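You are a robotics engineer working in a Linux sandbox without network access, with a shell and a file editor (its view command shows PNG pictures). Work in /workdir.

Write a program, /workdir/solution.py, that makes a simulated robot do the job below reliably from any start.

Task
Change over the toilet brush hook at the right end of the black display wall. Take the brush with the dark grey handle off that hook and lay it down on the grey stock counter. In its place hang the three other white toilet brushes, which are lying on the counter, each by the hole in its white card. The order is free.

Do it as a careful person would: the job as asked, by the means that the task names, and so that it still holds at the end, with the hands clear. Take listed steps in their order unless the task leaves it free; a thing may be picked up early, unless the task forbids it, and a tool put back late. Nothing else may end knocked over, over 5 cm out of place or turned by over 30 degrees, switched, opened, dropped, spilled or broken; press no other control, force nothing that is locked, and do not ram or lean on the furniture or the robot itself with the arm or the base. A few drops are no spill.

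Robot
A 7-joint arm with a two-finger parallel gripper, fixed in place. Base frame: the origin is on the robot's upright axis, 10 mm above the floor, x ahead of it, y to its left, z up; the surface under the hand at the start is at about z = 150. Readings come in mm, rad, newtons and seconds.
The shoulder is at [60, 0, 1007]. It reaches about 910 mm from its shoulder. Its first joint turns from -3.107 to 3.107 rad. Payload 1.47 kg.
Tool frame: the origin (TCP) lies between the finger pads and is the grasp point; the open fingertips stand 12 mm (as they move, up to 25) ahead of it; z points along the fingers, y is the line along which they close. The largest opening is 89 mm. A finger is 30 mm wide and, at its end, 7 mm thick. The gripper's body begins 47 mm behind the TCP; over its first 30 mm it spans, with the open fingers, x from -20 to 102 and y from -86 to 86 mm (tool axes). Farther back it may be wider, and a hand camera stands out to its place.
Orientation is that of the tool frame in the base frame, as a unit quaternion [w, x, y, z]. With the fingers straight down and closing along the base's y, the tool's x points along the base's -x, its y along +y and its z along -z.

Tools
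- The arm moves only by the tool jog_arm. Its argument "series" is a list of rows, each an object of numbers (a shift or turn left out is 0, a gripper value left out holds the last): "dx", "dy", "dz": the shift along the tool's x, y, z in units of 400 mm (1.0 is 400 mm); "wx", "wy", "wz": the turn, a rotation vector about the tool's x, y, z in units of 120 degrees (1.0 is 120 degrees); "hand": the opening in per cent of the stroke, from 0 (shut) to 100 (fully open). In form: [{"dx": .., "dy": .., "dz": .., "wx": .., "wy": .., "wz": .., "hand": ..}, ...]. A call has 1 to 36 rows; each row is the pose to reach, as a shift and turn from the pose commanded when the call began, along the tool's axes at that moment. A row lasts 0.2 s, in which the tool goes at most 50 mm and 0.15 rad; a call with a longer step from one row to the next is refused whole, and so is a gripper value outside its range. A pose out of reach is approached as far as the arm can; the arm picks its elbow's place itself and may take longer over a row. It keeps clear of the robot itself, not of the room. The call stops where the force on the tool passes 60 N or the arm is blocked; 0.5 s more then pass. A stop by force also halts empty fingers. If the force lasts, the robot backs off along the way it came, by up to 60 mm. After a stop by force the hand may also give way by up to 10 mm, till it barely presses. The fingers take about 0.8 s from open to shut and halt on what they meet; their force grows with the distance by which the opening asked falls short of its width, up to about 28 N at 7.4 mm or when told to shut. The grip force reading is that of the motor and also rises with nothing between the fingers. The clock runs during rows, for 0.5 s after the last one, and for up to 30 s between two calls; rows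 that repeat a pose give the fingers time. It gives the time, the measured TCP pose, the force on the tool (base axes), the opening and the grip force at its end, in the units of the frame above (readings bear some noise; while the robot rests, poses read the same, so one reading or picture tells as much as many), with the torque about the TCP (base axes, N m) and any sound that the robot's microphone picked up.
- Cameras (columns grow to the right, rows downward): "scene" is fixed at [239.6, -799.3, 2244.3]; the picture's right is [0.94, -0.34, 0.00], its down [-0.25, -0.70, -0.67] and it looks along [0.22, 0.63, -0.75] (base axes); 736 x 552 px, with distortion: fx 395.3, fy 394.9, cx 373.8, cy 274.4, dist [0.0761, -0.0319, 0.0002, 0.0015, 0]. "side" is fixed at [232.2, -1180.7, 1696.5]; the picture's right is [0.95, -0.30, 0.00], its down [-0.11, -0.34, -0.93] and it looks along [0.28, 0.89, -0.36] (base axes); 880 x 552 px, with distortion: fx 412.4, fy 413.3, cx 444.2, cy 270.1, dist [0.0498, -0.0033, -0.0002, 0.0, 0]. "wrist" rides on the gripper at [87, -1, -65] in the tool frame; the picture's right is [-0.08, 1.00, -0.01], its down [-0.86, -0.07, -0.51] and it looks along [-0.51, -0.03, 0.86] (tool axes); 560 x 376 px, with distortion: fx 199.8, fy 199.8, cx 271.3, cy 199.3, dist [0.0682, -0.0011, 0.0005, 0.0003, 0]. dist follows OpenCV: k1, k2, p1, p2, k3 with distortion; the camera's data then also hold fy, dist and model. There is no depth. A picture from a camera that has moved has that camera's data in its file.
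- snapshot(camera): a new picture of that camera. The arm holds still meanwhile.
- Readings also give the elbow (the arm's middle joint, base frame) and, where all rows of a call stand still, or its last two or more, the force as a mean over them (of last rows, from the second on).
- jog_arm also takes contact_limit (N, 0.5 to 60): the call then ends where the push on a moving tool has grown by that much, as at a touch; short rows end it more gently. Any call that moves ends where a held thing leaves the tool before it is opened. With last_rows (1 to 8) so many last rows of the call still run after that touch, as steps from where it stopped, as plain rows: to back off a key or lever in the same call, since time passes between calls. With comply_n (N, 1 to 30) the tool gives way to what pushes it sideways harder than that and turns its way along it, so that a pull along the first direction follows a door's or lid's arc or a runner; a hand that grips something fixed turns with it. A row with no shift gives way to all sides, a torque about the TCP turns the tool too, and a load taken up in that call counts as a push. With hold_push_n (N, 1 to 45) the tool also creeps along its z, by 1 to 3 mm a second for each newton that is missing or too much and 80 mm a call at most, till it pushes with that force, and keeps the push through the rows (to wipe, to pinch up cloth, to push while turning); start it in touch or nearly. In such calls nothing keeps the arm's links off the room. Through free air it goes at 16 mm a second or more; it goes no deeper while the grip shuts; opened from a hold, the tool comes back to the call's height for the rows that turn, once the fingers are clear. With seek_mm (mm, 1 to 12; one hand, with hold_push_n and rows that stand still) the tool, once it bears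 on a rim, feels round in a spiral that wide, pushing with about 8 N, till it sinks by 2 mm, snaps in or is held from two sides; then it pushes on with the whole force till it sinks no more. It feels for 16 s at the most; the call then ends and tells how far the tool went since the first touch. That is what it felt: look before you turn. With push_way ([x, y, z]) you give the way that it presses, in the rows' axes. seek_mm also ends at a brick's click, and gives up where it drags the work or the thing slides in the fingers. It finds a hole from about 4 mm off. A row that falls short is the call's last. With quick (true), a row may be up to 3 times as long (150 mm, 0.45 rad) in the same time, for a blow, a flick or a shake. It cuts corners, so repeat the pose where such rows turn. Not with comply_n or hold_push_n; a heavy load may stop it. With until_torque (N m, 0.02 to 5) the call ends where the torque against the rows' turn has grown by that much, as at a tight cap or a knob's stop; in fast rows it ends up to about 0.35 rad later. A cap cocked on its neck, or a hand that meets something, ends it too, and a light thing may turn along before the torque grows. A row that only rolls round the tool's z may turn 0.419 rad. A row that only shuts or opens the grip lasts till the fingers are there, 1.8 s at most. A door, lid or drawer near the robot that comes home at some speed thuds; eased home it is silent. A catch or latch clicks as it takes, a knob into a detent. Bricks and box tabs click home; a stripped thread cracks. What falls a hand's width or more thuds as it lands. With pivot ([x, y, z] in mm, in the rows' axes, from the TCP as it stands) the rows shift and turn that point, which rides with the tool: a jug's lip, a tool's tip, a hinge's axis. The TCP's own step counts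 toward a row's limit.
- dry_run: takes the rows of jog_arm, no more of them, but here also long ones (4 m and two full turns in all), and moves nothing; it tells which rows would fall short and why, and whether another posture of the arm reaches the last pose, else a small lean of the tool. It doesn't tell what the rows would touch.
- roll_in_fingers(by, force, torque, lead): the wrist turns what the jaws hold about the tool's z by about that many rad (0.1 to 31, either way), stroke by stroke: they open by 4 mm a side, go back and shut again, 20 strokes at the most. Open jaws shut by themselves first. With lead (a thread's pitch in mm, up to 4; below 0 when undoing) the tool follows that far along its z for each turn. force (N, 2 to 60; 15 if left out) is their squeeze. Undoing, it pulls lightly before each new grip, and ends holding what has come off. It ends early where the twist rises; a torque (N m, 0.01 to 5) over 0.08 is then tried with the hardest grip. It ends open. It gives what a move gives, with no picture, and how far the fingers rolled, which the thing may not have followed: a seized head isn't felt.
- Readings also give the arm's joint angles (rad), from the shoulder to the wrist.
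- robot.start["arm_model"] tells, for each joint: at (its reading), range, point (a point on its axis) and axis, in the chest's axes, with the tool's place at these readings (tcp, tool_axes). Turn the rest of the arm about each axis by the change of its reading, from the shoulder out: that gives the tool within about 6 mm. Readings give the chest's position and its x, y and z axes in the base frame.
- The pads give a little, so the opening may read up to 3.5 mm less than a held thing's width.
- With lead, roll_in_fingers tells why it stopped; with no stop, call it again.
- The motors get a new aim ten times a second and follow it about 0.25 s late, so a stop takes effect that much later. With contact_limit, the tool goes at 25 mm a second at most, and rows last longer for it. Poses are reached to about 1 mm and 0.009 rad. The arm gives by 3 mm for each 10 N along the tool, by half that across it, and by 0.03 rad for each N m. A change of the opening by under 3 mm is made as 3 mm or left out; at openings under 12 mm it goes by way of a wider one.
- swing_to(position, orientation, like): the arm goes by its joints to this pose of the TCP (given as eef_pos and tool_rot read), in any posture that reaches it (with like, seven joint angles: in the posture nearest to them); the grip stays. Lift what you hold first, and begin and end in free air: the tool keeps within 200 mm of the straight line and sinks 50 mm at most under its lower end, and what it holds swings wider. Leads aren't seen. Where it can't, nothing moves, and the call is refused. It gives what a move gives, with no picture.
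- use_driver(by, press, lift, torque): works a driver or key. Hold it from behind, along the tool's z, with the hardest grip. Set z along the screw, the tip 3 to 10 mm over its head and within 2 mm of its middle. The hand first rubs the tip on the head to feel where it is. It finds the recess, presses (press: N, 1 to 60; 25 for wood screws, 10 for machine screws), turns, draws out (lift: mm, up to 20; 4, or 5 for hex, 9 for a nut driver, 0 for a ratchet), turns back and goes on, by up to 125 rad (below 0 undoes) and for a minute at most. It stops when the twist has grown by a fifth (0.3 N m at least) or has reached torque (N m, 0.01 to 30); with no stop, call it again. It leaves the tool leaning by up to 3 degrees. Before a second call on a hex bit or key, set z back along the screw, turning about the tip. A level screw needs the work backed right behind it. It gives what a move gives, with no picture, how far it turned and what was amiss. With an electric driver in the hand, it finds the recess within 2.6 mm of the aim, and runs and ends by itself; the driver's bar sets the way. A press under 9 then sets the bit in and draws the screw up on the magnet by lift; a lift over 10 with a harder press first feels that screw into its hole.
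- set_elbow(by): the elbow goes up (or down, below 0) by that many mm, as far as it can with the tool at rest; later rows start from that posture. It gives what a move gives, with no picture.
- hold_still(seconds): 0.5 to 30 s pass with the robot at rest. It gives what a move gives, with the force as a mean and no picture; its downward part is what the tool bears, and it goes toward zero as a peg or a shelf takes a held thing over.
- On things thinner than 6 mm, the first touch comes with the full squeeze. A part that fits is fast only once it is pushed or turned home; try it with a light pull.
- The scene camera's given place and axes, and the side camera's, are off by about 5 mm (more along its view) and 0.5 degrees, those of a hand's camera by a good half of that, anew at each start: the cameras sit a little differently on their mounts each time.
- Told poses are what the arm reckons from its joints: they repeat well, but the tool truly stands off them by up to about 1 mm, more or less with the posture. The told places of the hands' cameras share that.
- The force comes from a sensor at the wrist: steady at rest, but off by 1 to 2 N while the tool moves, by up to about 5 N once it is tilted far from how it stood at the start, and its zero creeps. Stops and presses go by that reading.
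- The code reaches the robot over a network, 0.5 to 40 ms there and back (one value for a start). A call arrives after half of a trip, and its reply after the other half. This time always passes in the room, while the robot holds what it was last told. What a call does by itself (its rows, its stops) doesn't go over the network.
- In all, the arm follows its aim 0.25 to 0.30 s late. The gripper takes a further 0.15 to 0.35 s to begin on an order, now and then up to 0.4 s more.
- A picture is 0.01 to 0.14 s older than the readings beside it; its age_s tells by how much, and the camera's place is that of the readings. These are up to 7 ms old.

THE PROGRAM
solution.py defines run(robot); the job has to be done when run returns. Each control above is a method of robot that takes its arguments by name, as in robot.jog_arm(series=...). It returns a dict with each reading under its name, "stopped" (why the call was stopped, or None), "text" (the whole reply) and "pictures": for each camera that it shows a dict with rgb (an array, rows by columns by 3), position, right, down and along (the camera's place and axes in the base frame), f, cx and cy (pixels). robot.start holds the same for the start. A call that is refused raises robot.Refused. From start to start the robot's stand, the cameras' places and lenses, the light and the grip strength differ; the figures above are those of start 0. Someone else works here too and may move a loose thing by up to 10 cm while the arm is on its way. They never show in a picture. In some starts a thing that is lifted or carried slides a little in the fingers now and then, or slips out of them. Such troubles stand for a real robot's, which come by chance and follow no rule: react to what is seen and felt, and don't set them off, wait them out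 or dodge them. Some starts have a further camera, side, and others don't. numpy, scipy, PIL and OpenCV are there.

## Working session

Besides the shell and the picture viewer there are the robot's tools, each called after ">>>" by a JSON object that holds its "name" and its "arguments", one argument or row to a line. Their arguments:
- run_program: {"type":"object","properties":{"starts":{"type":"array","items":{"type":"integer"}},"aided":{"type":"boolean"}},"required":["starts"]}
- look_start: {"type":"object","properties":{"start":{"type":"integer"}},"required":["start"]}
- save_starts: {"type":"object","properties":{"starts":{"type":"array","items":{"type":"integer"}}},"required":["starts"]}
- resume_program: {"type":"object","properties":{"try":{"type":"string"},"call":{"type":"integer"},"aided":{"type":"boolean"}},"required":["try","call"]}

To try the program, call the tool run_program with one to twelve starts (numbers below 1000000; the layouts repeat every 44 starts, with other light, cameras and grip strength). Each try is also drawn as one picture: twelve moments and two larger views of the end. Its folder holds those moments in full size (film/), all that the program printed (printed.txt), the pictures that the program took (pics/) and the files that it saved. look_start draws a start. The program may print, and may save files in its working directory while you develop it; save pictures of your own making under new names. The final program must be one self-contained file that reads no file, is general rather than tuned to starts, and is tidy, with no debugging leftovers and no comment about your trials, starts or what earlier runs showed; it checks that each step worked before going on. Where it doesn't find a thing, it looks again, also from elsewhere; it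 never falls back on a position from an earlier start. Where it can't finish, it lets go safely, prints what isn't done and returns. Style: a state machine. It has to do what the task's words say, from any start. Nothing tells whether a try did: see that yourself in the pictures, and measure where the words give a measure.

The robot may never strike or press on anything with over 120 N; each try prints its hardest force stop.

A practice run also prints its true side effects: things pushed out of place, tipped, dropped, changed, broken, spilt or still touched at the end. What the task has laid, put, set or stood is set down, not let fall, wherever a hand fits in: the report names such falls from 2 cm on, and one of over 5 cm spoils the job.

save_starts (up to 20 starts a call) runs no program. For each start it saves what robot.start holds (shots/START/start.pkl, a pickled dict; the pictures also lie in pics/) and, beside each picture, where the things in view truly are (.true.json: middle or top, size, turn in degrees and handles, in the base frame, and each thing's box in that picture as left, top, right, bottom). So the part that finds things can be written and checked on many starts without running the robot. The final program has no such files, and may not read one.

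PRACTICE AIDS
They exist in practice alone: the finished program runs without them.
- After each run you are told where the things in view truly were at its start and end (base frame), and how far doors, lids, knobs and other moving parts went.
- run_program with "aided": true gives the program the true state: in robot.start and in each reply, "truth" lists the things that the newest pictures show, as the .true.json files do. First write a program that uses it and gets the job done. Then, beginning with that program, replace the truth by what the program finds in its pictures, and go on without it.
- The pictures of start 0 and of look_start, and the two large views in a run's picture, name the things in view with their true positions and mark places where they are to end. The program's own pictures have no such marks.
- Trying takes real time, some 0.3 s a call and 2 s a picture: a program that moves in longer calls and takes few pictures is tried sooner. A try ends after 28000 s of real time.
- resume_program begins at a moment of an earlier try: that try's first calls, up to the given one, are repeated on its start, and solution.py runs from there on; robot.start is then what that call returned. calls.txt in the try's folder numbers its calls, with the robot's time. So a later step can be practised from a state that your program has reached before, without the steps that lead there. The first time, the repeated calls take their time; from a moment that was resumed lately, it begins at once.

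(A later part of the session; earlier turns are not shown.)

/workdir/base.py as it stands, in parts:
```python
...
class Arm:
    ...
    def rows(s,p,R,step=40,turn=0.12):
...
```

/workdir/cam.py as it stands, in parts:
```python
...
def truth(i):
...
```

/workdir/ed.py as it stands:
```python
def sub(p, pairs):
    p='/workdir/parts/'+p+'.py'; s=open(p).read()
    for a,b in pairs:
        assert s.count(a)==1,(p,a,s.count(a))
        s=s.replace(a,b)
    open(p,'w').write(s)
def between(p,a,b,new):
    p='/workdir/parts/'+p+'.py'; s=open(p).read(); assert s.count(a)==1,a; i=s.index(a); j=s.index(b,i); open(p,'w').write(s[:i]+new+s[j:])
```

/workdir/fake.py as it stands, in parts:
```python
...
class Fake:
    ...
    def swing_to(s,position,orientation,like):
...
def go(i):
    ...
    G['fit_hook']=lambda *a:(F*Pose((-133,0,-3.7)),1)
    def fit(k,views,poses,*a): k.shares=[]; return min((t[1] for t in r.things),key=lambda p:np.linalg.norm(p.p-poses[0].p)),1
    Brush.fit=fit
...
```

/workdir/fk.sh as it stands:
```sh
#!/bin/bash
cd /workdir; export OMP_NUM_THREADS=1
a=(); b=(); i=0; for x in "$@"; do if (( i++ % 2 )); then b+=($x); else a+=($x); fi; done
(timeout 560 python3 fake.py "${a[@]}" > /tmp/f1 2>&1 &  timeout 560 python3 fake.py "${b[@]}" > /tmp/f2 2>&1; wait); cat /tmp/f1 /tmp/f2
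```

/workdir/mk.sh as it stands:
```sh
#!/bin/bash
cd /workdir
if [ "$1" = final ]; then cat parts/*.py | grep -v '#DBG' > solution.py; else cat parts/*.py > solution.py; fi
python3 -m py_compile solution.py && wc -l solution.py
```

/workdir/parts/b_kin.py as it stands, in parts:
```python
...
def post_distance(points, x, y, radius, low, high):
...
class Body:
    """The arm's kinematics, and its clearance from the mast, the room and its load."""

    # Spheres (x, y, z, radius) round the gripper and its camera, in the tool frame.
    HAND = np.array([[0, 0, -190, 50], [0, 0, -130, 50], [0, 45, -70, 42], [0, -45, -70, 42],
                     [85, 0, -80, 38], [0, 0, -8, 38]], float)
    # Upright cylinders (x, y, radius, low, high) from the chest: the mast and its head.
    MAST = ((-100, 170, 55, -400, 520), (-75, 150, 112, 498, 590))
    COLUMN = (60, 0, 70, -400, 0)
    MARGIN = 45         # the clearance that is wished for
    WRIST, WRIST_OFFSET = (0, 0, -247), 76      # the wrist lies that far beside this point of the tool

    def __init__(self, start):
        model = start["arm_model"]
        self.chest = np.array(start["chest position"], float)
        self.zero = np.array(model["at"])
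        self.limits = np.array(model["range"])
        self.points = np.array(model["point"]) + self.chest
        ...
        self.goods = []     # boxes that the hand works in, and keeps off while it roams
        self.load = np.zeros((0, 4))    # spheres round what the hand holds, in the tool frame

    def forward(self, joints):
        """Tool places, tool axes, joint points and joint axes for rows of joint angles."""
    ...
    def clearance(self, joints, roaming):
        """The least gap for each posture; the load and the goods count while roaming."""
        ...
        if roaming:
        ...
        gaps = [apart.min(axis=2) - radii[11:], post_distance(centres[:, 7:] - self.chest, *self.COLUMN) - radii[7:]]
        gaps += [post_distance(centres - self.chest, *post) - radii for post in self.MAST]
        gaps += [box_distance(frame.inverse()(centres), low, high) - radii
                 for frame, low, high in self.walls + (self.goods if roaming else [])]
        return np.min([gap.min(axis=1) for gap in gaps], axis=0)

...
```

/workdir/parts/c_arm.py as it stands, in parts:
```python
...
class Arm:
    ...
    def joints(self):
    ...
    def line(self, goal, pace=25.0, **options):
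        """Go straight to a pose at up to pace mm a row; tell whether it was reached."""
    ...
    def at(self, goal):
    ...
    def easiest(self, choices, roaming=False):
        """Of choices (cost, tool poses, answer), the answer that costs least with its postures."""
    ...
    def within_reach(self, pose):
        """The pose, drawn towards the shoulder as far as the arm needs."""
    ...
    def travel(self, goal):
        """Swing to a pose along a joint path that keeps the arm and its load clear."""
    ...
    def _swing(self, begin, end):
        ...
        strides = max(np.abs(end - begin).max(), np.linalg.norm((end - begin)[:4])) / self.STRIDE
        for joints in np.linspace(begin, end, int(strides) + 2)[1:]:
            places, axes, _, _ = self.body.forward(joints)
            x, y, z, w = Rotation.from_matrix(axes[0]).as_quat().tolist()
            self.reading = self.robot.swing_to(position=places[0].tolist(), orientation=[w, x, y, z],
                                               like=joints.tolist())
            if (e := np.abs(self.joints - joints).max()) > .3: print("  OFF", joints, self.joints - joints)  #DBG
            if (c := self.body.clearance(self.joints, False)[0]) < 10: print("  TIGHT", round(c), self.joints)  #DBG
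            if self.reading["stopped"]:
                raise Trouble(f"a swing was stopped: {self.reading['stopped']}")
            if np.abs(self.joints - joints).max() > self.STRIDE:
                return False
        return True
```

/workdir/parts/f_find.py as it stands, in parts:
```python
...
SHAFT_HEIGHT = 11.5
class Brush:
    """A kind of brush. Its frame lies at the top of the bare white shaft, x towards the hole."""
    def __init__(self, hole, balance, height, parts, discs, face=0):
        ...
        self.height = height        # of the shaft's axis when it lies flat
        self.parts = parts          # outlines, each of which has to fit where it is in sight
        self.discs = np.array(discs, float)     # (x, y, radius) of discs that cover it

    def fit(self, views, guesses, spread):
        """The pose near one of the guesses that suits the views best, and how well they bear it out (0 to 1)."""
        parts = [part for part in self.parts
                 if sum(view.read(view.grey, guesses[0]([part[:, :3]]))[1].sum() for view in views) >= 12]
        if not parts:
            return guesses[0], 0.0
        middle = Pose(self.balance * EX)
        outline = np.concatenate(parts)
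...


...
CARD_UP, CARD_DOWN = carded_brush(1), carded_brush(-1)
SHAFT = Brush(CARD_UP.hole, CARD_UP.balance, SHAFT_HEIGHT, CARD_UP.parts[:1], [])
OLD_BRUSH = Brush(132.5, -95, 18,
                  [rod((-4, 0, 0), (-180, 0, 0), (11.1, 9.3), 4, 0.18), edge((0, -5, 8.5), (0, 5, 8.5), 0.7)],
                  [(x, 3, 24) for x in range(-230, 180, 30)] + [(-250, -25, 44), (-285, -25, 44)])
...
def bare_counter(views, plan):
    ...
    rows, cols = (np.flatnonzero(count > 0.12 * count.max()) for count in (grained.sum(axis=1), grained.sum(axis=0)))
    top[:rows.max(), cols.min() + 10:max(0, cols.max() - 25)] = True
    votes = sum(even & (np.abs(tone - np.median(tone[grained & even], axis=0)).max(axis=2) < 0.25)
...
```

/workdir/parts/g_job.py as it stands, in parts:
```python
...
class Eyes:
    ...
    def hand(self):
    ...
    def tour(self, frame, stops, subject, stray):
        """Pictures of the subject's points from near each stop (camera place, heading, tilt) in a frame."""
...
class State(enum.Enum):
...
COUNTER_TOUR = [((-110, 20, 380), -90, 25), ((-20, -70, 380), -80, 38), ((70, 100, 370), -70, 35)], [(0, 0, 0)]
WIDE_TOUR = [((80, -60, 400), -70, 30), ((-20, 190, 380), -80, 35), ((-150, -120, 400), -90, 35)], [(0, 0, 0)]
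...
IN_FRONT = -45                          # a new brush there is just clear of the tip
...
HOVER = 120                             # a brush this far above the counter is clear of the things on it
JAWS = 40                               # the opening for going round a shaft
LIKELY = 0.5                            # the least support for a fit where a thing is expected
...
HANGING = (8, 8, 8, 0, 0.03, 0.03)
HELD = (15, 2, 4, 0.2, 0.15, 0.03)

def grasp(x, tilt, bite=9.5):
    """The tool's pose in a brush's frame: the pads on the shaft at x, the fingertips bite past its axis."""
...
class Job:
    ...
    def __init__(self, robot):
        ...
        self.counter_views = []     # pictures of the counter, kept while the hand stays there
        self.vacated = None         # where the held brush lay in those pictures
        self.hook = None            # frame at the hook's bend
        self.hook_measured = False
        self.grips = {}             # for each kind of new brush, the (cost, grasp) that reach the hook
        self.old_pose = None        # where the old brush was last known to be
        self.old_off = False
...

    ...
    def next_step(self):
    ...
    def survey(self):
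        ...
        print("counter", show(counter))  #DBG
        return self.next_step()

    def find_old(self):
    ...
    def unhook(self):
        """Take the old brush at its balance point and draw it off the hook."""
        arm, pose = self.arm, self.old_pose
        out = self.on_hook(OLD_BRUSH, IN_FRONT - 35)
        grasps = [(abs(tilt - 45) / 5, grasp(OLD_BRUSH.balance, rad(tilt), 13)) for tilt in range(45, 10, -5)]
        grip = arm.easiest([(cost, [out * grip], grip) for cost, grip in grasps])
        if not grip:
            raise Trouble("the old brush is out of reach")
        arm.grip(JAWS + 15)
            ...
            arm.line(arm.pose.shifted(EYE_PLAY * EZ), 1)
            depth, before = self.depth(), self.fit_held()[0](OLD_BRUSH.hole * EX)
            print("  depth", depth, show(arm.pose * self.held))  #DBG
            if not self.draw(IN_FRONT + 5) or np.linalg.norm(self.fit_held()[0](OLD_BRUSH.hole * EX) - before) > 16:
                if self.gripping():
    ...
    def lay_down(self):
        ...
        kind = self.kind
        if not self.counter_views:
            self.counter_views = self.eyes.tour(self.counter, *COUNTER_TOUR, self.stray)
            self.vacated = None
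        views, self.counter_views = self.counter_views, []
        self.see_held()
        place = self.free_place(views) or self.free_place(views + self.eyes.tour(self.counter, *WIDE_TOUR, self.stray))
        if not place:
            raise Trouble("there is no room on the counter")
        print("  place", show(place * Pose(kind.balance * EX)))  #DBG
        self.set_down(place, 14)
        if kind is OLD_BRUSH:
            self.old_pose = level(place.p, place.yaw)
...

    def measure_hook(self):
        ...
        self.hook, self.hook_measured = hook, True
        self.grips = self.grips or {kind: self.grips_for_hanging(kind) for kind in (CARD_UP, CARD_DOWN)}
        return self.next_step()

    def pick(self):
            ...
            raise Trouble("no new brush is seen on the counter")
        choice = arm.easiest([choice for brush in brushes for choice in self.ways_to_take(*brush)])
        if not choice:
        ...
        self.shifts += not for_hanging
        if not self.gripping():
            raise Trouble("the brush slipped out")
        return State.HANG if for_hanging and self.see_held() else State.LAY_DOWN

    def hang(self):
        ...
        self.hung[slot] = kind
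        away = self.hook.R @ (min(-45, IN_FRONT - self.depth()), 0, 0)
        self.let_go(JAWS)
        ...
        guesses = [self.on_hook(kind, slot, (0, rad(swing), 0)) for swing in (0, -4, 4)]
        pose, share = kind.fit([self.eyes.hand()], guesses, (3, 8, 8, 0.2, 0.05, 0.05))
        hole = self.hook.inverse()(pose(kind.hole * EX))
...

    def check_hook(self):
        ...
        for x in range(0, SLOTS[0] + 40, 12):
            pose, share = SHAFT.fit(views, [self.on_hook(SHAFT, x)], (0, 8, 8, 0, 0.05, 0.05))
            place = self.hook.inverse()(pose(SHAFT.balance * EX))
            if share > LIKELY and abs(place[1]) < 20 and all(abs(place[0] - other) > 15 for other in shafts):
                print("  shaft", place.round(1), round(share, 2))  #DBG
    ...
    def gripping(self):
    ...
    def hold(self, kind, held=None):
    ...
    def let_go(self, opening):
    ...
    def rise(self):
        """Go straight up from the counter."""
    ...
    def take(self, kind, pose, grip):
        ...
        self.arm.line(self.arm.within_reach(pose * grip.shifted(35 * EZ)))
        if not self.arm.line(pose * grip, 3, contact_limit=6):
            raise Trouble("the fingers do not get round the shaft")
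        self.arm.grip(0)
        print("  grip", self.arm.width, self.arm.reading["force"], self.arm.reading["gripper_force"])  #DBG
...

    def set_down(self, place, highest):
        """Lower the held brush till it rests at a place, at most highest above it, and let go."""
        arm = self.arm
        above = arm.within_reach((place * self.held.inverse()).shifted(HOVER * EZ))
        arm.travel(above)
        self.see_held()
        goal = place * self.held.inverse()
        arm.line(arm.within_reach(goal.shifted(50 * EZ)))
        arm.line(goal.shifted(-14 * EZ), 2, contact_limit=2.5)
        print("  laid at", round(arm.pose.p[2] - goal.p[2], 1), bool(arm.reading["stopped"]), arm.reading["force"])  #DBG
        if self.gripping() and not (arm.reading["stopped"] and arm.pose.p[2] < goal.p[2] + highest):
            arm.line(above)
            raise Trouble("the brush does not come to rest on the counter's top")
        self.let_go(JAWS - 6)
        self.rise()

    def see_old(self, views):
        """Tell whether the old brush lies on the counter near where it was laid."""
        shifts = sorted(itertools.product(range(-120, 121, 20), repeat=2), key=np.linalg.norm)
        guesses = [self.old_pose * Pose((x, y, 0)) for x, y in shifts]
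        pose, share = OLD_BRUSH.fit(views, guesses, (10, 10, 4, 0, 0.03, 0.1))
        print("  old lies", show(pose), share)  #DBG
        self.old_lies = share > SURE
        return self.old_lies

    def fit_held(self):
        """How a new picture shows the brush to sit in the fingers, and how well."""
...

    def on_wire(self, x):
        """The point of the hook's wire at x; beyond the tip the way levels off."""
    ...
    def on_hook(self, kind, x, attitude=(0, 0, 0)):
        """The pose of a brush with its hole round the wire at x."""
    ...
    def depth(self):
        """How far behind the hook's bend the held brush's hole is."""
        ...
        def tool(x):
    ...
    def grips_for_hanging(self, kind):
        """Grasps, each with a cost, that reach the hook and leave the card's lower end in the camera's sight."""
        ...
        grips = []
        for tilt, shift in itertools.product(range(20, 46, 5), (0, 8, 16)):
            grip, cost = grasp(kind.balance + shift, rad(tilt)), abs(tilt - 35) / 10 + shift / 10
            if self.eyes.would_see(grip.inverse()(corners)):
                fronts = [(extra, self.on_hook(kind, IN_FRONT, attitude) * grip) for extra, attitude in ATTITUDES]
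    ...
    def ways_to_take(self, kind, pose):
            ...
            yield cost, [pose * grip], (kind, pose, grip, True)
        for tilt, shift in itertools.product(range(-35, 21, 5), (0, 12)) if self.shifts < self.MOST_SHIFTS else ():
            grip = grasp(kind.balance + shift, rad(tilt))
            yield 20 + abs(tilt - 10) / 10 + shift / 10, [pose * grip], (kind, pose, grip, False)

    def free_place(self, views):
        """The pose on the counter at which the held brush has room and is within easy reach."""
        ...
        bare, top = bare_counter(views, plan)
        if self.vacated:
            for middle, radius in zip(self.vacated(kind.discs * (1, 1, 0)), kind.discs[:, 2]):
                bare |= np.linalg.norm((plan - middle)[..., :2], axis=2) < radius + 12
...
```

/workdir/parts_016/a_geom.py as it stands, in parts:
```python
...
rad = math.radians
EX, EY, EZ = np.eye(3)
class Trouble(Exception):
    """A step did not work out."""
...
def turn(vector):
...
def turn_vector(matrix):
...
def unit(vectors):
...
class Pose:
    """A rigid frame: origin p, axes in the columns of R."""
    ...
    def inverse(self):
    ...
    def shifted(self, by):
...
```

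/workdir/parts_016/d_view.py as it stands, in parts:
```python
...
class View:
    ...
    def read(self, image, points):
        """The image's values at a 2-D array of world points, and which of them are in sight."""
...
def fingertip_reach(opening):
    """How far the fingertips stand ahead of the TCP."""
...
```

```bash
cd /workdir && ./hd.sh 016 017; grep -n -B6 -A3 'left the tool\|slipped' runs/017_start101/log.txt | cut -c1-200
```

```text
016_start16 | old ..(12,-5,8)(-7,0,-5) | T35 ..... | T10 .(1,-6,-3) | T35 ..... | F-20 ?? | F35 .....
016_start21 | old (-3,0,-1)(-3,0,-2)(4,-2,2). | T40 ..... | T40 ..... | F20 (-0,-3,-1)(-0,6,3)...
016_start24 | old ..(12,-7,1)(-8,-2,-8) | T40 (1,-3,-1)?(-5,3,-1).. | T35 .(-4,6,-3)... | F0 ?? | F35 (0,-3,-1)(0,4,1)...
016_start6 | old ..(11,-4,7)(-7,0,-5) | T45 ..... | T10 .. | T45 ..... | F5 .. | F45 .(-1,3,0).?.
017_start101 | old ..(12,-5,9)(-7,0,-5) | T35 ..(0,3,-0).(-0,4,-0)... | T35 .(0,4,0)... | F5 .(5,-0,-2) | F35 (6,-2,1)(5,-5,5)............LOST | F35 .(4,-1,2).(-2,-6,2)...
017_start102 | old ..(11,-6,4)(-6,0,-6) | T45 .(8,7,-5)(3,-3,-1) | T45 .(-2,8,0)(-1,3,1).. | T35 .(-2,8,1)... | F-5 ??(-6,-9,8)(-15,1,-2) | F35 .(12,-6,7)(-0,-6,-2) | F35 ..(4,-4,-0) | F35 .(8,-5,4)(-1,-5,-2) | F35 .(6,-5,4)(0,-5,-2) | F35 (-0,-3,-2)(3,6,3)...
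017_start103 | old ..(5,-6,1)(-5,1,-5) | T40 .(5,5,-1)... | T35 .(-1,4,2)... | F5 ?? | F35 (0,-3,-2)LOST
017_start105
017_start106 | old ..(2,-1,0). | T40 .(-1,5,2)... | T10 ?? | T40 (0,-3,-2)(-1,5,2).. | T40 .(-1,5,2)... | F0 ?? | F35 .(-1,4,1)...
017_start107 | old ...(3,-3,-0) | T45 .(-1,4,2)(-1,6,-1).. | T10 ?? | T45 .???????? | T45 .?? | T45 .?? | T45 .(-1,8,2)?(0,3,-0). | F-10 ?? | F35 .(-1,5,2)...
017_start108 | old ..(6,1,-10)(-5,0,-8) | T35 .(-1,4,1)... | T25 .(-1,3,1)... | F20 (5,-16,-32)??????(-8,2,10)?(19,-4,-6)?
017_start110 | old ..(12,-3,1)(-2,-2,-6) | T35 (0,-4,-2).(-0,-4,-2) | T35 (0,-4,-2)(0,3,0)(0,-4,-2) | T35 (1,-4,-2)(0,3,0)(0,-3,-2) | T35 (1,-3,-2)(-0,3,-0)(-0,-4,-2) | T35 (1,-4,-2)(0,3,1)(-0,-3,-2) | T35 (1,-3,-2).
275-HANG: the hole does not go over the hook
276-== LAY_DOWN 459.9
277-VIA 1 lack 0 off 0.39 [20. 54.]
278-  go _glide True 6 s want [-1.4 -0.3  0.   1.8 -0.4  1.4  1. ] err [-0.3 -0.   0.3 -0.   0.1 -0.  -0.1] cost [0. 0.] 
279-  pic 77
280-  stop changed [-20. -70. 380.] (array([0., 0., 0.]), -10, -10)
281:LAY_DOWN: a move was stopped: stopped in row 4: the held thing left the tool; the commanded pose is now the measured one
282-== MEASURE_HOOK 467.2
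283-VIA 1 lack 0 off 0.13 [67. 53.]
284-  TIGHT -53 9 [-0.96 -0.7   0.38  1.68 -0.58  0.39  0.75]
```

```bash
cd /workdir && sed -n 205,283p runs/017_start101/log.txt | grep -v '^  pic' | sed 's/  */ /g' | cut -c1-170
```

```text
 held [0.96, 0.95] hole [251.7 -0. 36.1] d [-0.4 -0.8 0. ] [-0.3 -0.4 -0.1] 18.9
 place [ 70.5 -509.2 927. ] [ 0. 0. -47.3]
VIA 1 lack 0 off 0.33 [48. 46.]
 go _glide True 9 s want [-1.6 0. 0. 1.7 0.1 1.3 -0.8] err [ 0.3 0. -0.3 0. 0. -0. -0. ] cost [0. 0.] 
 held [0.7, 0.93] hole [256.9 0. 28.2] d [ 4.7 -0.1 -0.4] [ 1.4 -2. 0. ] 18.9
 laid at 0.0 True [-0.5, -0.9, 0.3]
== PICK 337.9
 go _glide True 4 s want [-1.4 -0.3 0. 1.8 -0.4 1.4 1. ] err [ 0.2 -0. -0.1 0. -0.1 0. 0. ] cost [0. 0.1] 
 go _glide True 1 s want [-1.5 -0.1 0. 1.7 -0.5 1. 0.9] err [ 0.2 0. -0.2 -0. -0. 0. 0. ] cost [0. 0.] 
 go _glide True 2 s want [-1.1 -0.1 0. 1.7 -0.5 1.2 1.1] err [ 0.1 -0. -0.1 0. -0. -0. -0. ] cost [0. 0.] 
 handle [0.07 0.1 ]
 lying False [ 143.4 -588.8 928.6] [ 1. 0.2 -47.6] [0.99, 0.99, 0.98] 0.31
 handle [0.9]
 tried [0.98, 0.41]
 take False [ 143.4 -588.8 928.6] [ 1. 0.2 -47.6] [-113. 0. 19.] 35 True
 go _glide True 6 s want [-1.7 -0.2 0. 2.1 0.6 0.9 -1.2] err [ 0.6 -0. -0.5 0. -0.2 -0.1 0.1] cost [0. 0.1] 
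 again [ 143.6 -588.8 928.3] [ 1.2 0.3 -47.7] 0.95
 again [ 143.8 -588.8 928.4] [ 1.2 0.2 -47.7] 0.96
 grip 19.2 [-0.6, 0.0, -0.9] 27.8
 held [0.8, 0.96, 0.95] hole [202.1 -0.5 172.2] d [ 6.3 -0.7 -2. ] [0.5 1.2 0.1] 18.9
== HANG 363.1
 attitude [ 0. 13. 0.]
VIA 1 lack 0 off 1.19 [39. 67.]
 TIGHT 9 168 [-1.24 -1.48 0.52 2.45 -0.72 0.3 1.18]
 go _glide True 10 s want [ 0.7 -0.8 0. 2.4 -2. 1.9 1.5] err [-1.9 -0.7 0.5 0.1 1.2 -1.5 -0.2] cost [0. 7.4] 
 held [0.95, 0.97, 0.95] hole [190.8 -3.8 194.8] d [ 4.9 0.2 -4.7] [1.4 4.6 0.6] 18.9
 held [0.77, 0.97, 0.95] hole [190.5 -4. 195.4] d [ 0.2 0.4 -1.8] [ 0.1 -0.3 -0. ] 18.9
 hole at [-43.4 -1.7 13.4] [-0.4, 1.0, -2.6]
 held [0.67, 0.97, 0.95] hole [191.3 -4.3 195. ] d [ 0.4 0. -0.4] [ 0.1 -0.2 0.1] 18.9
 MISS stopped in row 9: the arm was blocked (forearm on something outside); the commanded pose is now the measured one
 held [0.77, 0.97, 0.95] hole [190.5 -3.7 195.5] d [-0.3 -0.3 0. ] [-0.1 0.2 -0.1] 18.9
 hole at [-42.4 -0. 13.2] [-0.5, 1.1, -2.7]
 held [0.61, 0.97, 0.95] hole [190.3 -4.1 195.3] d [-0.2 0.1 -0.1] [ 0.2 -0. 0.1] 18.9
 MISS stopped in row 8: the arm was blocked (forearm on something outside); the commanded pose is now the measured one
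 held [0.84, 0.97, 0.95] hole [190.8 -4.1 195.2] d [0.3 0.4 0.1] [-0.2 -0.1 -0.1] 18.9
 hole at [-45.8 0.4 11.7] [-0.3, 1.3, -2.2]
 held [0.69, 0.97, 0.93] hole [190.8 -3.8 194.8] d [-0.3 -0.4 0.4] [-0.2 0. 0. ] 18.9
 MISS stopped in row 6: the arm was blocked (forearm on something outside); the commanded pose is now the measured one
 held [0.79, 0.97, 0.95] hole [190.9 -3.7 194.5] d [-0.2 0. -0.1] [ 0.1 -0.1 -0. ] 18.9
 hole at [-47. 0.7 16.9] [-0.2, 1.0, -2.4]
 held [0.62, 0.97, 0.93] hole [190.4 -3.4 195. ] d [0. 0. 0.1] [-0. 0.2 -0.1] 18.9
 MISS stopped in row 11: the arm was blocked (forearm on something outside); the commanded pose is now the measured one
 held [0.81, 0.97, 0.95] hole [190.6 -3.3 194.9] d [ 0.1 -0.2 0. ] [-0. -0. 0.] 18.9
 hole at [-46. 5. 14.8] [-0.7, 1.3, -2.4]
 held [0.64, 0.97, 0.95] hole [190.6 -3.2 195. ] d [0.1 0.4 0.1] [-0. 0. -0.1] 18.9
 MISS stopped in row 7: the arm was blocked (forearm on something outside); the commanded pose is now the measured one
 held [0.74, 0.97, 0.95] hole [190.8 -3.6 194.6] d [-0.1 0. -0.5] [-0. -0.2 0.1] 18.9
 hole at [-43.6 -2.8 13.2] [-0.3, 1.0, -2.2]
 held [0.52, 0.97, 0.95] hole [191.2 -3.4 194.7] d [ 0.4 0. -0.1] [ 0.5 -0.1 -0. ] 18.9
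 MISS stopped in row 12: the arm was blocked (forearm on something outside); the commanded pose is now the measured one
HANG: the hole does not go over the hook
== LAY_DOWN 459.9
VIA 1 lack 0 off 0.39 [20. 54.]
 go _glide True 6 s want [-1.4 -0.3 0. 1.8 -0.4 1.4 1. ] err [-0.3 -0. 0.3 -0. 0.1 -0. -0.1] cost [0. 0.] 
 stop changed [-20. -70. 380.] (array([0., 0., 0.]), -10, -10)
LAY_DOWN: a move was stopped: stopped in row 4: the held thing left the tool; the commanded pose is now the measured one
== MEASURE_HOOK 467.2
VIA 1 lack 0 off 0.13 [67. 53.]
```

```bash
cd /workdir && cp -r parts parts_023 && python3 - <<'E'
from ed import *
sub('b_kin',[("MAST = ((-100, 170, 55, -400, 520), (-75, 150, 112, 498, 590))","MAST = ((-100, 170, 45, -400, 520), (-75, 150, 112, 498, 590))\n    SWING_GUARD = (-100, 170, 55, -400, 520)    # the robot refuses swings that pass its mast closely"),
("        self.load = np.zeros((0, 4))    # spheres round what the hand holds, in the tool frame\n",
 "        self.bumps = []     # postures in which the arm met something\n        self.load = np.zeros((0, 4))    # spheres round what the hand holds, in the tool frame\n"),
("""        gaps += [post_distance(centres - self.chest, *post) - radii for post in self.MAST]
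""","""        gaps += [post_distance(centres - self.chest, *post) - radii
                 for post in self.MAST + ((self.SWING_GUARD,) if roaming else ())]
        gaps += [100 * np.linalg.norm(np.atleast_2d(joints) - bump, axis=1, keepdims=True) for bump in self.bumps]
""")])
between('c_arm','        for joints in np.linspace(begin, end, int(strides) + 2)[1:]:','        return True','''        for joints in np.linspace(begin, end, int(strides) + 2)[1:]:
            before = self.joints
            stopped = self._stride(joints)
            if (e := np.abs(self.joints - joints).max()) > .3: print("  OFF", joints, self.joints - joints)  #DBG
            if (c := self.body.clearance(self.joints, False)[0]) < 10: print("  TIGHT", round(c), self.joints)  #DBG
            if stopped:
                if "left the tool" not in stopped:
                    self.body.bumps.append(self.joints)
                    self._stride(before)
                raise Trouble(f"a swing was stopped: {stopped}")
            if np.abs(self.joints - joints).max() > self.STRIDE:
                return False
''')
s=open('parts/c_arm.py').read()
s+='''
    def _stride(self, joints):
        places, axes, _, _ = self.body.forward(joints)
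        x, y, z, w = Rotation.from_matrix(axes[0]).as_quat().tolist()
        self.reading = self.robot.swing_to(position=places[0].tolist(), orientation=[w, x, y, z], like=joints.tolist())
        return self.reading["stopped"]
'''
open('parts/c_arm.py','w').write(s)

sub('f_find',[('''    def fit(self, views, guesses, spread):
        """The pose near one of the guesses that suits the views best, and how well they bear it out (0 to 1)."""
        parts = [part for part in self.parts
                 if sum(view.read(view.grey, guesses[0]([part[:, :3]]))[1].sum() for view in views) >= 12]
        if not parts:
            return guesses[0], 0.0
''','''    def parts_in_sight(self, views, pose):
        return [part for part in self.parts
                if sum(view.read(view.grey, pose([part[:, :3]]))[1].sum() for view in views) >= 12]

    def fit(self, views, guesses, spread, shaft_only=False):
        """The pose near one of the guesses that suits the views best, and how well they bear it out (0 to 1)."""
        parts = self.parts[:1] if shaft_only else self.parts_in_sight(views, guesses[0])
        if not parts:
            return guesses[0], 0.0
        if len(parts) == 1:
            spread = np.multiply(spread, (0, 1, 1, 0, 1, 1))
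'''),
("        self.parts = parts          # outlines, each of which has to fit where it is in sight","        self.parts = parts          # outlines, the shaft's first; each has to fit where it is in sight"),
("SHAFT = Brush(CARD_UP.hole, CARD_UP.balance, SHAFT_HEIGHT, CARD_UP.parts[:1], [])\n",""),
("    top[:rows.max(), cols.min()","    top[1:rows.max(), cols.min()")])

sub('g_job',[('''            pose, share = SHAFT.fit(views, [self.on_hook(SHAFT, x)], (0, 8, 8, 0, 0.05, 0.05))
            place = self.hook.inverse()(pose(SHAFT.balance * EX))
''','''            pose, share = CARD_UP.fit(views, [self.on_hook(CARD_UP, x)], HUNG, shaft_only=True)
            place = self.hook.inverse()(pose(CARD_UP.balance * EX))
'''),
("guesses, (3, 8, 8, 0.2, 0.05, 0.05))","guesses, HUNG)"),
("HELD = (15,","HUNG = (3, 8, 8, 0.2, 0.05, 0.05)\nHELD = (15,"),
("""            depth, before = self.depth(), self.fit_held()[0](OLD_BRUSH.hole * EX)
""","""            depth, before = self.depth(), eye_in_hand()
"""),
("np.linalg.norm(self.fit_held()[0](OLD_BRUSH.hole * EX) - before) > 16","np.linalg.norm(eye_in_hand() - before) > 16"),
("""        arm, pose = self.arm, self.old_pose
""","""        arm, pose = self.arm, self.old_pose

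        def eye_in_hand():
            return self.fit_held(self.view_of_held())[0](OLD_BRUSH.hole * EX)

"""),
("""        self.vacated = None         # where the held brush lay in those pictures
""","""        self.vacated = None         # where the held brush lay
"""),
("""        self.old_pose = None        # where""","""        self.trim = 0               # how far from their nominal balance point the new brushes are held
        self.old_pose = None        # where"""),
("""        if not self.counter_views:
            self.counter_views = self.eyes.tour(self.counter, *COUNTER_TOUR, self.stray)
            self.vacated = None
        views, self.counter_views = self.counter_views, []
        self.see_held()
        place = self.free_place(views) or self.free_place(views + self.eyes.tour(self.counter, *WIDE_TOUR, self.stray))
""","""        views, self.counter_views = self.counter_views, []
        vacated = self.vacated if views else None
        views = views or self.eyes.tour(self.counter, *COUNTER_TOUR, self.stray)
        self.see_held()
        place = (self.free_place(views, vacated)
                 or self.free_place(views + self.eyes.tour(self.counter, *WIDE_TOUR, self.stray), vacated)
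                 or self.vacated)
"""),
("self.set_down(place, 14)","self.set_down(place, 25)"),
("""        self.grips = self.grips or {kind: self.grips_for_hanging(kind) for kind in (CARD_UP, CARD_DOWN)}
        return self.next_step()
""","""        return self.next_step()
"""),
("""        choice = arm.easiest([choice for brush in brushes""","""        self.grips = self.grips or {kind: self.grips_for_hanging(kind) for kind in (CARD_UP, CARD_DOWN)}
        choice = arm.easiest([choice for brush in brushes"""),
("""        if not self.gripping():
            raise Trouble("the brush slipped out")
        return State.HANG if for_hanging and self.see_held() else State.LAY_DOWN
""","""        card_seen = self.see_held()
        tipped = turn_vector((grip * self.held).R)[1]
        if abs(tipped) > rad(15):
            self.lower(pose * grip, 40)
            self.trim, self.grips = self.trim + math.copysign(8, tipped), {}
            raise Trouble("the brush tips in the fingers")
        return State.HANG if for_hanging and card_seen else State.LAY_DOWN
"""),
("def free_place(self, views):","def free_place(self, views, vacated):"),
("""        if self.vacated:
            for middle, radius in zip(self.vacated(""","""        if vacated:
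            for middle, radius in zip(vacated("""),
("""        if not self.arm.line(pose * grip, 3, contact_limit=6):
""","""        self.arm.line(pose * grip, 3, contact_limit=6)
        if not self.arm.at(pose * grip):
"""),
("""(0, 8, 16)):
            grip, cost = grasp(kind.balance + shift, rad(tilt)), abs(tilt - 35) / 10 + shift / 10
""","""(-6, 2)):
            grip, cost = grasp(kind.balance + self.trim + shift, rad(tilt)), abs(tilt - 37) / 10 + (shift + 6) / 10
"""),
("""(0, 12)) if self.shifts < self.MOST_SHIFTS else ():
            grip = grasp(kind.balance + shift, rad(tilt))
""","""(-6, 4)) if self.shifts < self.MOST_SHIFTS else ():
            grip = grasp(kind.balance + self.trim + shift, rad(tilt))
"""),
])
between('g_job','    def set_down(self','    def see_old','''    def set_down(self, place, highest):
        """Carry the held brush over a place on the counter, and lay it there."""
        self.arm.travel(self.arm.within_reach((place * self.held.inverse()).shifted(HOVER * EZ)))
        self.see_held()
        self.lower(place * self.held.inverse(), highest)

    def lower(self, tool, highest):
        """Sink till the brush is borne, with the fingertips at most highest above the counter, and let go."""
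        arm = self.arm
        tips = tool([(x, y, fingertip_reach(JAWS)) for x in (-15, 15) for y in (-15, 15)])
        bottom = tool.shifted((self.counter.p[2] - tips[:, 2].min()) * EZ)
        arm.line(arm.within_reach(bottom.shifted((highest + 25) * EZ)))
        for _ in range(3):
            arm.line(bottom.shifted(-10 * EZ), 2, contact_limit=2.5)
            height = arm.pose.p[2] - bottom.p[2]
            print("  laid at", round(height, 1), bool(arm.reading["stopped"]), arm.reading["force"])  #DBG
            if height < 16:
                break
        if self.gripping() and not (arm.reading["stopped"] and height < highest):
            self.rise()
            raise Trouble("the brush does not come to rest on the counter's top")
        self.let_go(JAWS - 6)
        self.rise()

''')
between('g_job','    def fit_held(self','    def on_wire','''    def view_of_held(self):
        if not self.gripping():
            raise Trouble("the brush slipped out")
        return self.eyes.hand()

    def fit_held(self, view, shaft_only=False):
        """How a picture shows the brush to sit in the fingers, and how well. The pads keep its shaft midway."""
        axis = self.held.R[:, 0]
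        midway = Pose(self.held.p * (1, 0, 1), turn(np.cross(axis, unit(axis * (1, 0, 1)))) @ self.held.R)
        pinch = Pose(midway(self.kind.balance * EX))
        swings = (0, -10, 10, -20, 20) + ((-30, 30, -40, 40) if shaft_only else ())
        guesses = [view.tool * pinch * Pose(R=turn(rad(swing) * EY)) * pinch.inverse() * midway * Pose(slip * EX)
                   for swing in swings for slip in ((0,) if shaft_only else (0, -15, 15, -30))]
        spread = np.multiply(HELD, (1, 1, 1, self.kind is not OLD_BRUSH, 1, 1))
        pose, share = self.kind.fit([view], guesses, spread, shaft_only)
        new = view.tool.inverse() * pose; d = self.held.inverse() * new; print("  held", self.kind.shares, "hole", new(self.kind.hole * EX).round(1), "d", d(self.kind.balance * EX).round(1) - self.kind.balance * EX, np.degrees(turn_vector(d.R)).round(1), self.arm.width)  #DBG
        return view.tool.inverse() * pose, share

    def see_held(self):
        """Note how the brush sits in the fingers now; tell whether more than its shaft showed that."""
        view = self.view_of_held()
        whole = len(self.kind.parts_in_sight([view], view.tool * self.held)) > 1
        for shaft_only in (False, True) if whole else (True,):
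            held, share = self.fit_held(view, shaft_only)
            if share > LIKELY:
                self.hold(self.kind, held)
                return not shaft_only
        return False

''')
E
python3 - <<'E'
import json,glob,collections
import sys; sys.path.insert(0,'/workdir')
from cam import truth
c=collections.defaultdict(list)
for i in range(60):
    for o in truth(i)[2]:
        if 'brush' in o['name'] and 'size' in o: c[o['name']].append(tuple(o['size']))
for k,v in c.items(): print(k,collections.Counter(v).most_common(4))
E
./mk.sh && ./fk.sh 13 14 15 17 18 19 22 6 4 31
```

```text
rim brush [((90.0, 37.0, 485.0), 60)]
orange-handled curved toilet brush [((90.0, 28.0, 467.0), 60), ((90.0, 27.0, 467.0), 60)]
brush hook [((5.0, 305.0), 60)]
brown-handled curved toilet brush [((90.0, 26.0, 467.0), 60)]
1397 solution.py
Traceback (most recent call last):
  File "/workdir/fake.py", line 81, in <module>
    for i in map(int,sys.argv[1:]): go(i)
                                    ~~^^^
  File "/workdir/fake.py", line 74, in go
    with contextlib.redirect_stdout(out): r.job=j=Job(r); j.run()
                                                          ~~~~~^^
  File "/workdir/parts/g_job.py", line 145, in run
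    self.state = steps[self.state]()
                 ~~~~~~~~~~~~~~~~~^^
  File "/workdir/parts/g_job.py", line 369, in check_hook
    pose, share = CARD_UP.fit(views, [self.on_hook(CARD_UP, x)], HUNG, shaft_only=True)
                  ~~~~~~~~~~~^^^^^^^^^^^^^^^^^^^^^^^^^^^^^^^^^^^^^^^^^^^^^^^^^^^^^^^^^^
TypeError: go.<locals>.fit() got an unexpected keyword argument 'shaft_only'
Traceback (most recent call last):
  File "/workdir/fake.py", line 81, in <module>
    for i in map(int,sys.argv[1:]): go(i)
                                    ~~^^^
  File "/workdir/fake.py", line 74, in go
    with contextlib.redirect_stdout(out): r.job=j=Job(r); j.run()
                                                          ~~~~~^^
  File "/workdir/parts/g_job.py", line 145, in run
    self.state = steps[self.state]()
                 ~~~~~~~~~~~~~~~~~^^
  File "/workdir/parts/g_job.py", line 369, in check_hook
    pose, share = CARD_UP.fit(views, [self.on_hook(CARD_UP, x)], HUNG, shaft_only=True)
                  ~~~~~~~~~~~^^^^^^^^^^^^^^^^^^^^^^^^^^^^^^^^^^^^^^^^^^^^^^^^^^^^^^^^^^
TypeError: go.<locals>.fit() got an unexpected keyword argument 'shaft_only'
```

```bash
cd /workdir && sed -i 's/def fit(k,views,poses,\*a):/def fit(k,views,poses,*a,**kw):/' fake.py && grep -c shaft_only parts/g_job.py && ./fk.sh 13 14 15 17 18 19 22 6 4 31
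```

```text
8
#13 hung 3 swing 11 jog 11 strain 4.2 calls 221 pics 72 path 67 vias 16 cpu 23 35 T 35 T 5 Fa 35 T []
     VIA 2 lack 1 off 0.84 [10. 67.] [ 0.26 -0.63  0.    2.41 -2.3   1.31  2.04] [-1.81 -0.35  0.3   1.83 -0.23  1.36  0.89]
     VIA 2 lack 1 off 0.75 [10. 58.] [ 0.26 -0.63  0.    2.41 -2.3   1.31  2.04] [-1.85 -0.58  0.    2.15  1.84  1.98 -1.46]
#15 hung 3 swing -8 jog -8 strain 4.0 calls 220 pics 72 path 70 vias 13 cpu 21 45 T 45 T 5 Fa 40 T []
       TIGHT jog -13 [ 0.34 -0.6   0.    2.46 -2.49  1.41  2.18] None
     !swing clearance -8 PICK k 0 box 3 sphere 8 [-371.   -0. -440.] -8 call 108
     !swing clearance -8 PICK k 0 box 3 sphere 8 [-371.   -0. -440.] -8 call 143
       TIGHT jog -8 [ 0.37 -0.62  0.    2.45 -2.4   1.35  2.12] None
     !swing clearance -7 CHECK_HOOK k 8 box 6 sphere 12 [-152.  -62. -342.] -7 call 205
#18 hung 3 swing 11 jog 11 strain 4.3 calls 233 pics 80 path 71 vias 13 cpu 23 35 T 10 F 35 T -5 F 35 T []
#22 hung 3 swing -6 jog -6 strain 4.3 calls 235 pics 80 path 72 vias 12 cpu 22 40 T 10 F 40 T -20  35 T []
       TIGHT jog -8 [ 0.09 -0.48  0.    2.31 -2.54  1.19  2.36] None
     !swing clearance -6 PICK k 0 box 3 sphere 8 [-386.   -0. -432.] -6 call 98
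     !swing clearance -6 PICK k 0 box 3 sphere 8 [-386.   -0. -432.] -6 call 159
#4 hung 3 swing -6 jog -6 strain 4.1 calls 236 pics 72 path 81 vias 19 cpu 34 40 T 40 T 10 F 40 T [' 10.  0.', ' 10.  0.', ' 10.  0.']
       TIGHT jog -8 [ 1.79 -0.9  -0.3   2.63 -2.5   1.66  1.73] None
     !swing clearance -6 PICK k 0 box 3 sphere 8 [-386.   -0. -432.] -6 call 110
     !swing clearance -6 PICK k 0 box 3 sphere 8 [-386.   -0. -432.] -6 call 149
     !swing clearance -6 CHECK_HOOK k 0 box 3 sphere 8 [-386.    0. -431.] -6 call 214
#14 hung 3 swing -15 jog -15 strain 4.0 calls 247 pics 80 path 80 vias 15 cpu 24 45 T 10 F 45 T -10  35 T []
       TIGHT jog -20 [ 0.17 -0.65  0.    2.53 -2.54  1.37  2.27] None
     !swing clearance -15 PICK k 0 box 3 sphere 8 [-371.   -0. -448.] -15 call 108
     !swing clearance -15 PICK k 0 box 3 sphere 8 [-371.   -0. -448.] -15 call 171
#17 hung 3 swing -6 jog -6 strain 4.1 calls 224 pics 72 path 70 vias 14 cpu 21 40 T 35 T 0 Fa 35 T []
       TIGHT jog -8 [ 0.28 -0.65  0.    2.49 -2.4   1.38  2.12] None
     VIA 2 lack 1 off 1.0 [-8. 70.] [ 0.28 -0.65  0.    2.49 -2.4   1.38  2.12] [-1.78 -0.34  0.3   1.85 -0.23  1.33  0.88]
     !swing clearance -6 PICK k 0 box 3 sphere 8 [-386.   -0. -432.] -6 call 110
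#19 hung 3 swing 10 jog 11 strain 4.3 calls 215 pics 72 path 66 vias 14 cpu 22 35 T 25 T -15  35 T []
     !swing clearance 10 PICK k 4 box 6 sphere 14 [-166.  -64. -263.] 10 call 104
#6 hung 3 swing -15 jog -15 strain 4.1 calls 237 pics 80 path 78 vias 10 cpu 30 45 T 10 F 45 T 0 Fa 45 T ['  7. 10.', '  7. 10.', '  7. 10.']
       TIGHT jog 5 [ 1.8  -0.55  0.    2.31 -2.48  1.12  2.29] None
       TIGHT jog -20 [ 1.78 -0.34  0.    2.29 -2.53  1.44  2.29] None
     !swing clearance -15 PICK k 0 box 3 sphere 8 [-371.   -0. -448.] -15 call 103
     !swing clearance -15 PICK k 0 box 3 sphere 8 [-371.   -0. -448.] -15 call 164
     !swing clearance -15 CHECK_HOOK k 0 box 3 sphere 8 [-371.   -0. -448.] -15 call 222
#31 hung 3 swing -6 jog -6 strain 4.3 calls 207 pics 72 path 66 vias 9 cpu 22 40 T 35 T 10 F 40 T ['7. 0.', ' 10. 10.', '7. 0.']
       TIGHT jog -8 [ 2.02 -0.33 -0.3   2.23 -2.5   1.44  2.15] None
     !swing clearance -6 PICK k 0 box 3 sphere 8 [-386.   -0. -432.] -6 call 101
     !swing clearance -6 CHECK_HOOK k 0 box 3 sphere 8 [-386.   -0. -432.] -6 call 191
```

```bash
cd /workdir && python3 - <<'E'
from ed import *
sub('g_job',[("away = self.hook.R @ (min(-45, IN_FRONT - self.depth()), 0, 0)","away = self.hook.R @ (min(-45, IN_FRONT - self.depth()), 0, 35)")])
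E
./mk.sh && ./fk.sh 14 6 15 4
```

```text
1397 solution.py
#14 hung 3 swing 10 jog 16 strain 4.0 calls 247 pics 80 path 80 vias 15 cpu 24 45 T 10 F 45 T -10  35 T []
#15 hung 3 swing 16 jog 21 strain 4.0 calls 223 pics 72 path 71 vias 15 cpu 22 45 T 45 T 5 Fa 40 T []
     VIA 2 lack 1 off 0.79 [21. 60.] [ 0.33 -0.6   0.    2.37 -2.48  1.33  2.13] [-1.68 -0.35  0.3   1.84 -0.23  1.35  0.86]
     VIA 2 lack 0 off 0.96 [27. 55.] [ 0.36 -0.63  0.    2.36 -2.39  1.28  2.07] [-2.02 -0.52  0.3   2.17  2.18  2.22 -1.36]
#6 hung 3 swing 4 jog 5 strain 4.1 calls 237 pics 80 path 78 vias 12 cpu 31 45 T 10 F 45 T 0 Fa 45 T ['  7. 10.', '  7. 10.', '  7. 10.']
       TIGHT jog 5 [ 1.8  -0.55  0.    2.31 -2.48  1.12  2.29] None
     !swing clearance 4 PICK k 0 box 3 sphere 8 [-371.   -0. -413.] 16 call 103
     !swing clearance 4 PICK k 0 box 3 sphere 8 [-371.   -0. -413.] 16 call 164
     !swing clearance 4 CHECK_HOOK k 0 box 3 sphere 8 [-371.   -0. -413.] 16 call 222
#4 hung 3 swing 20 jog 22 strain 4.1 calls 239 pics 72 path 83 vias 19 cpu 33 40 T 40 T 10 F 40 T [' 10.  0.', ' 10.  0.', ' 10.  0.']
```

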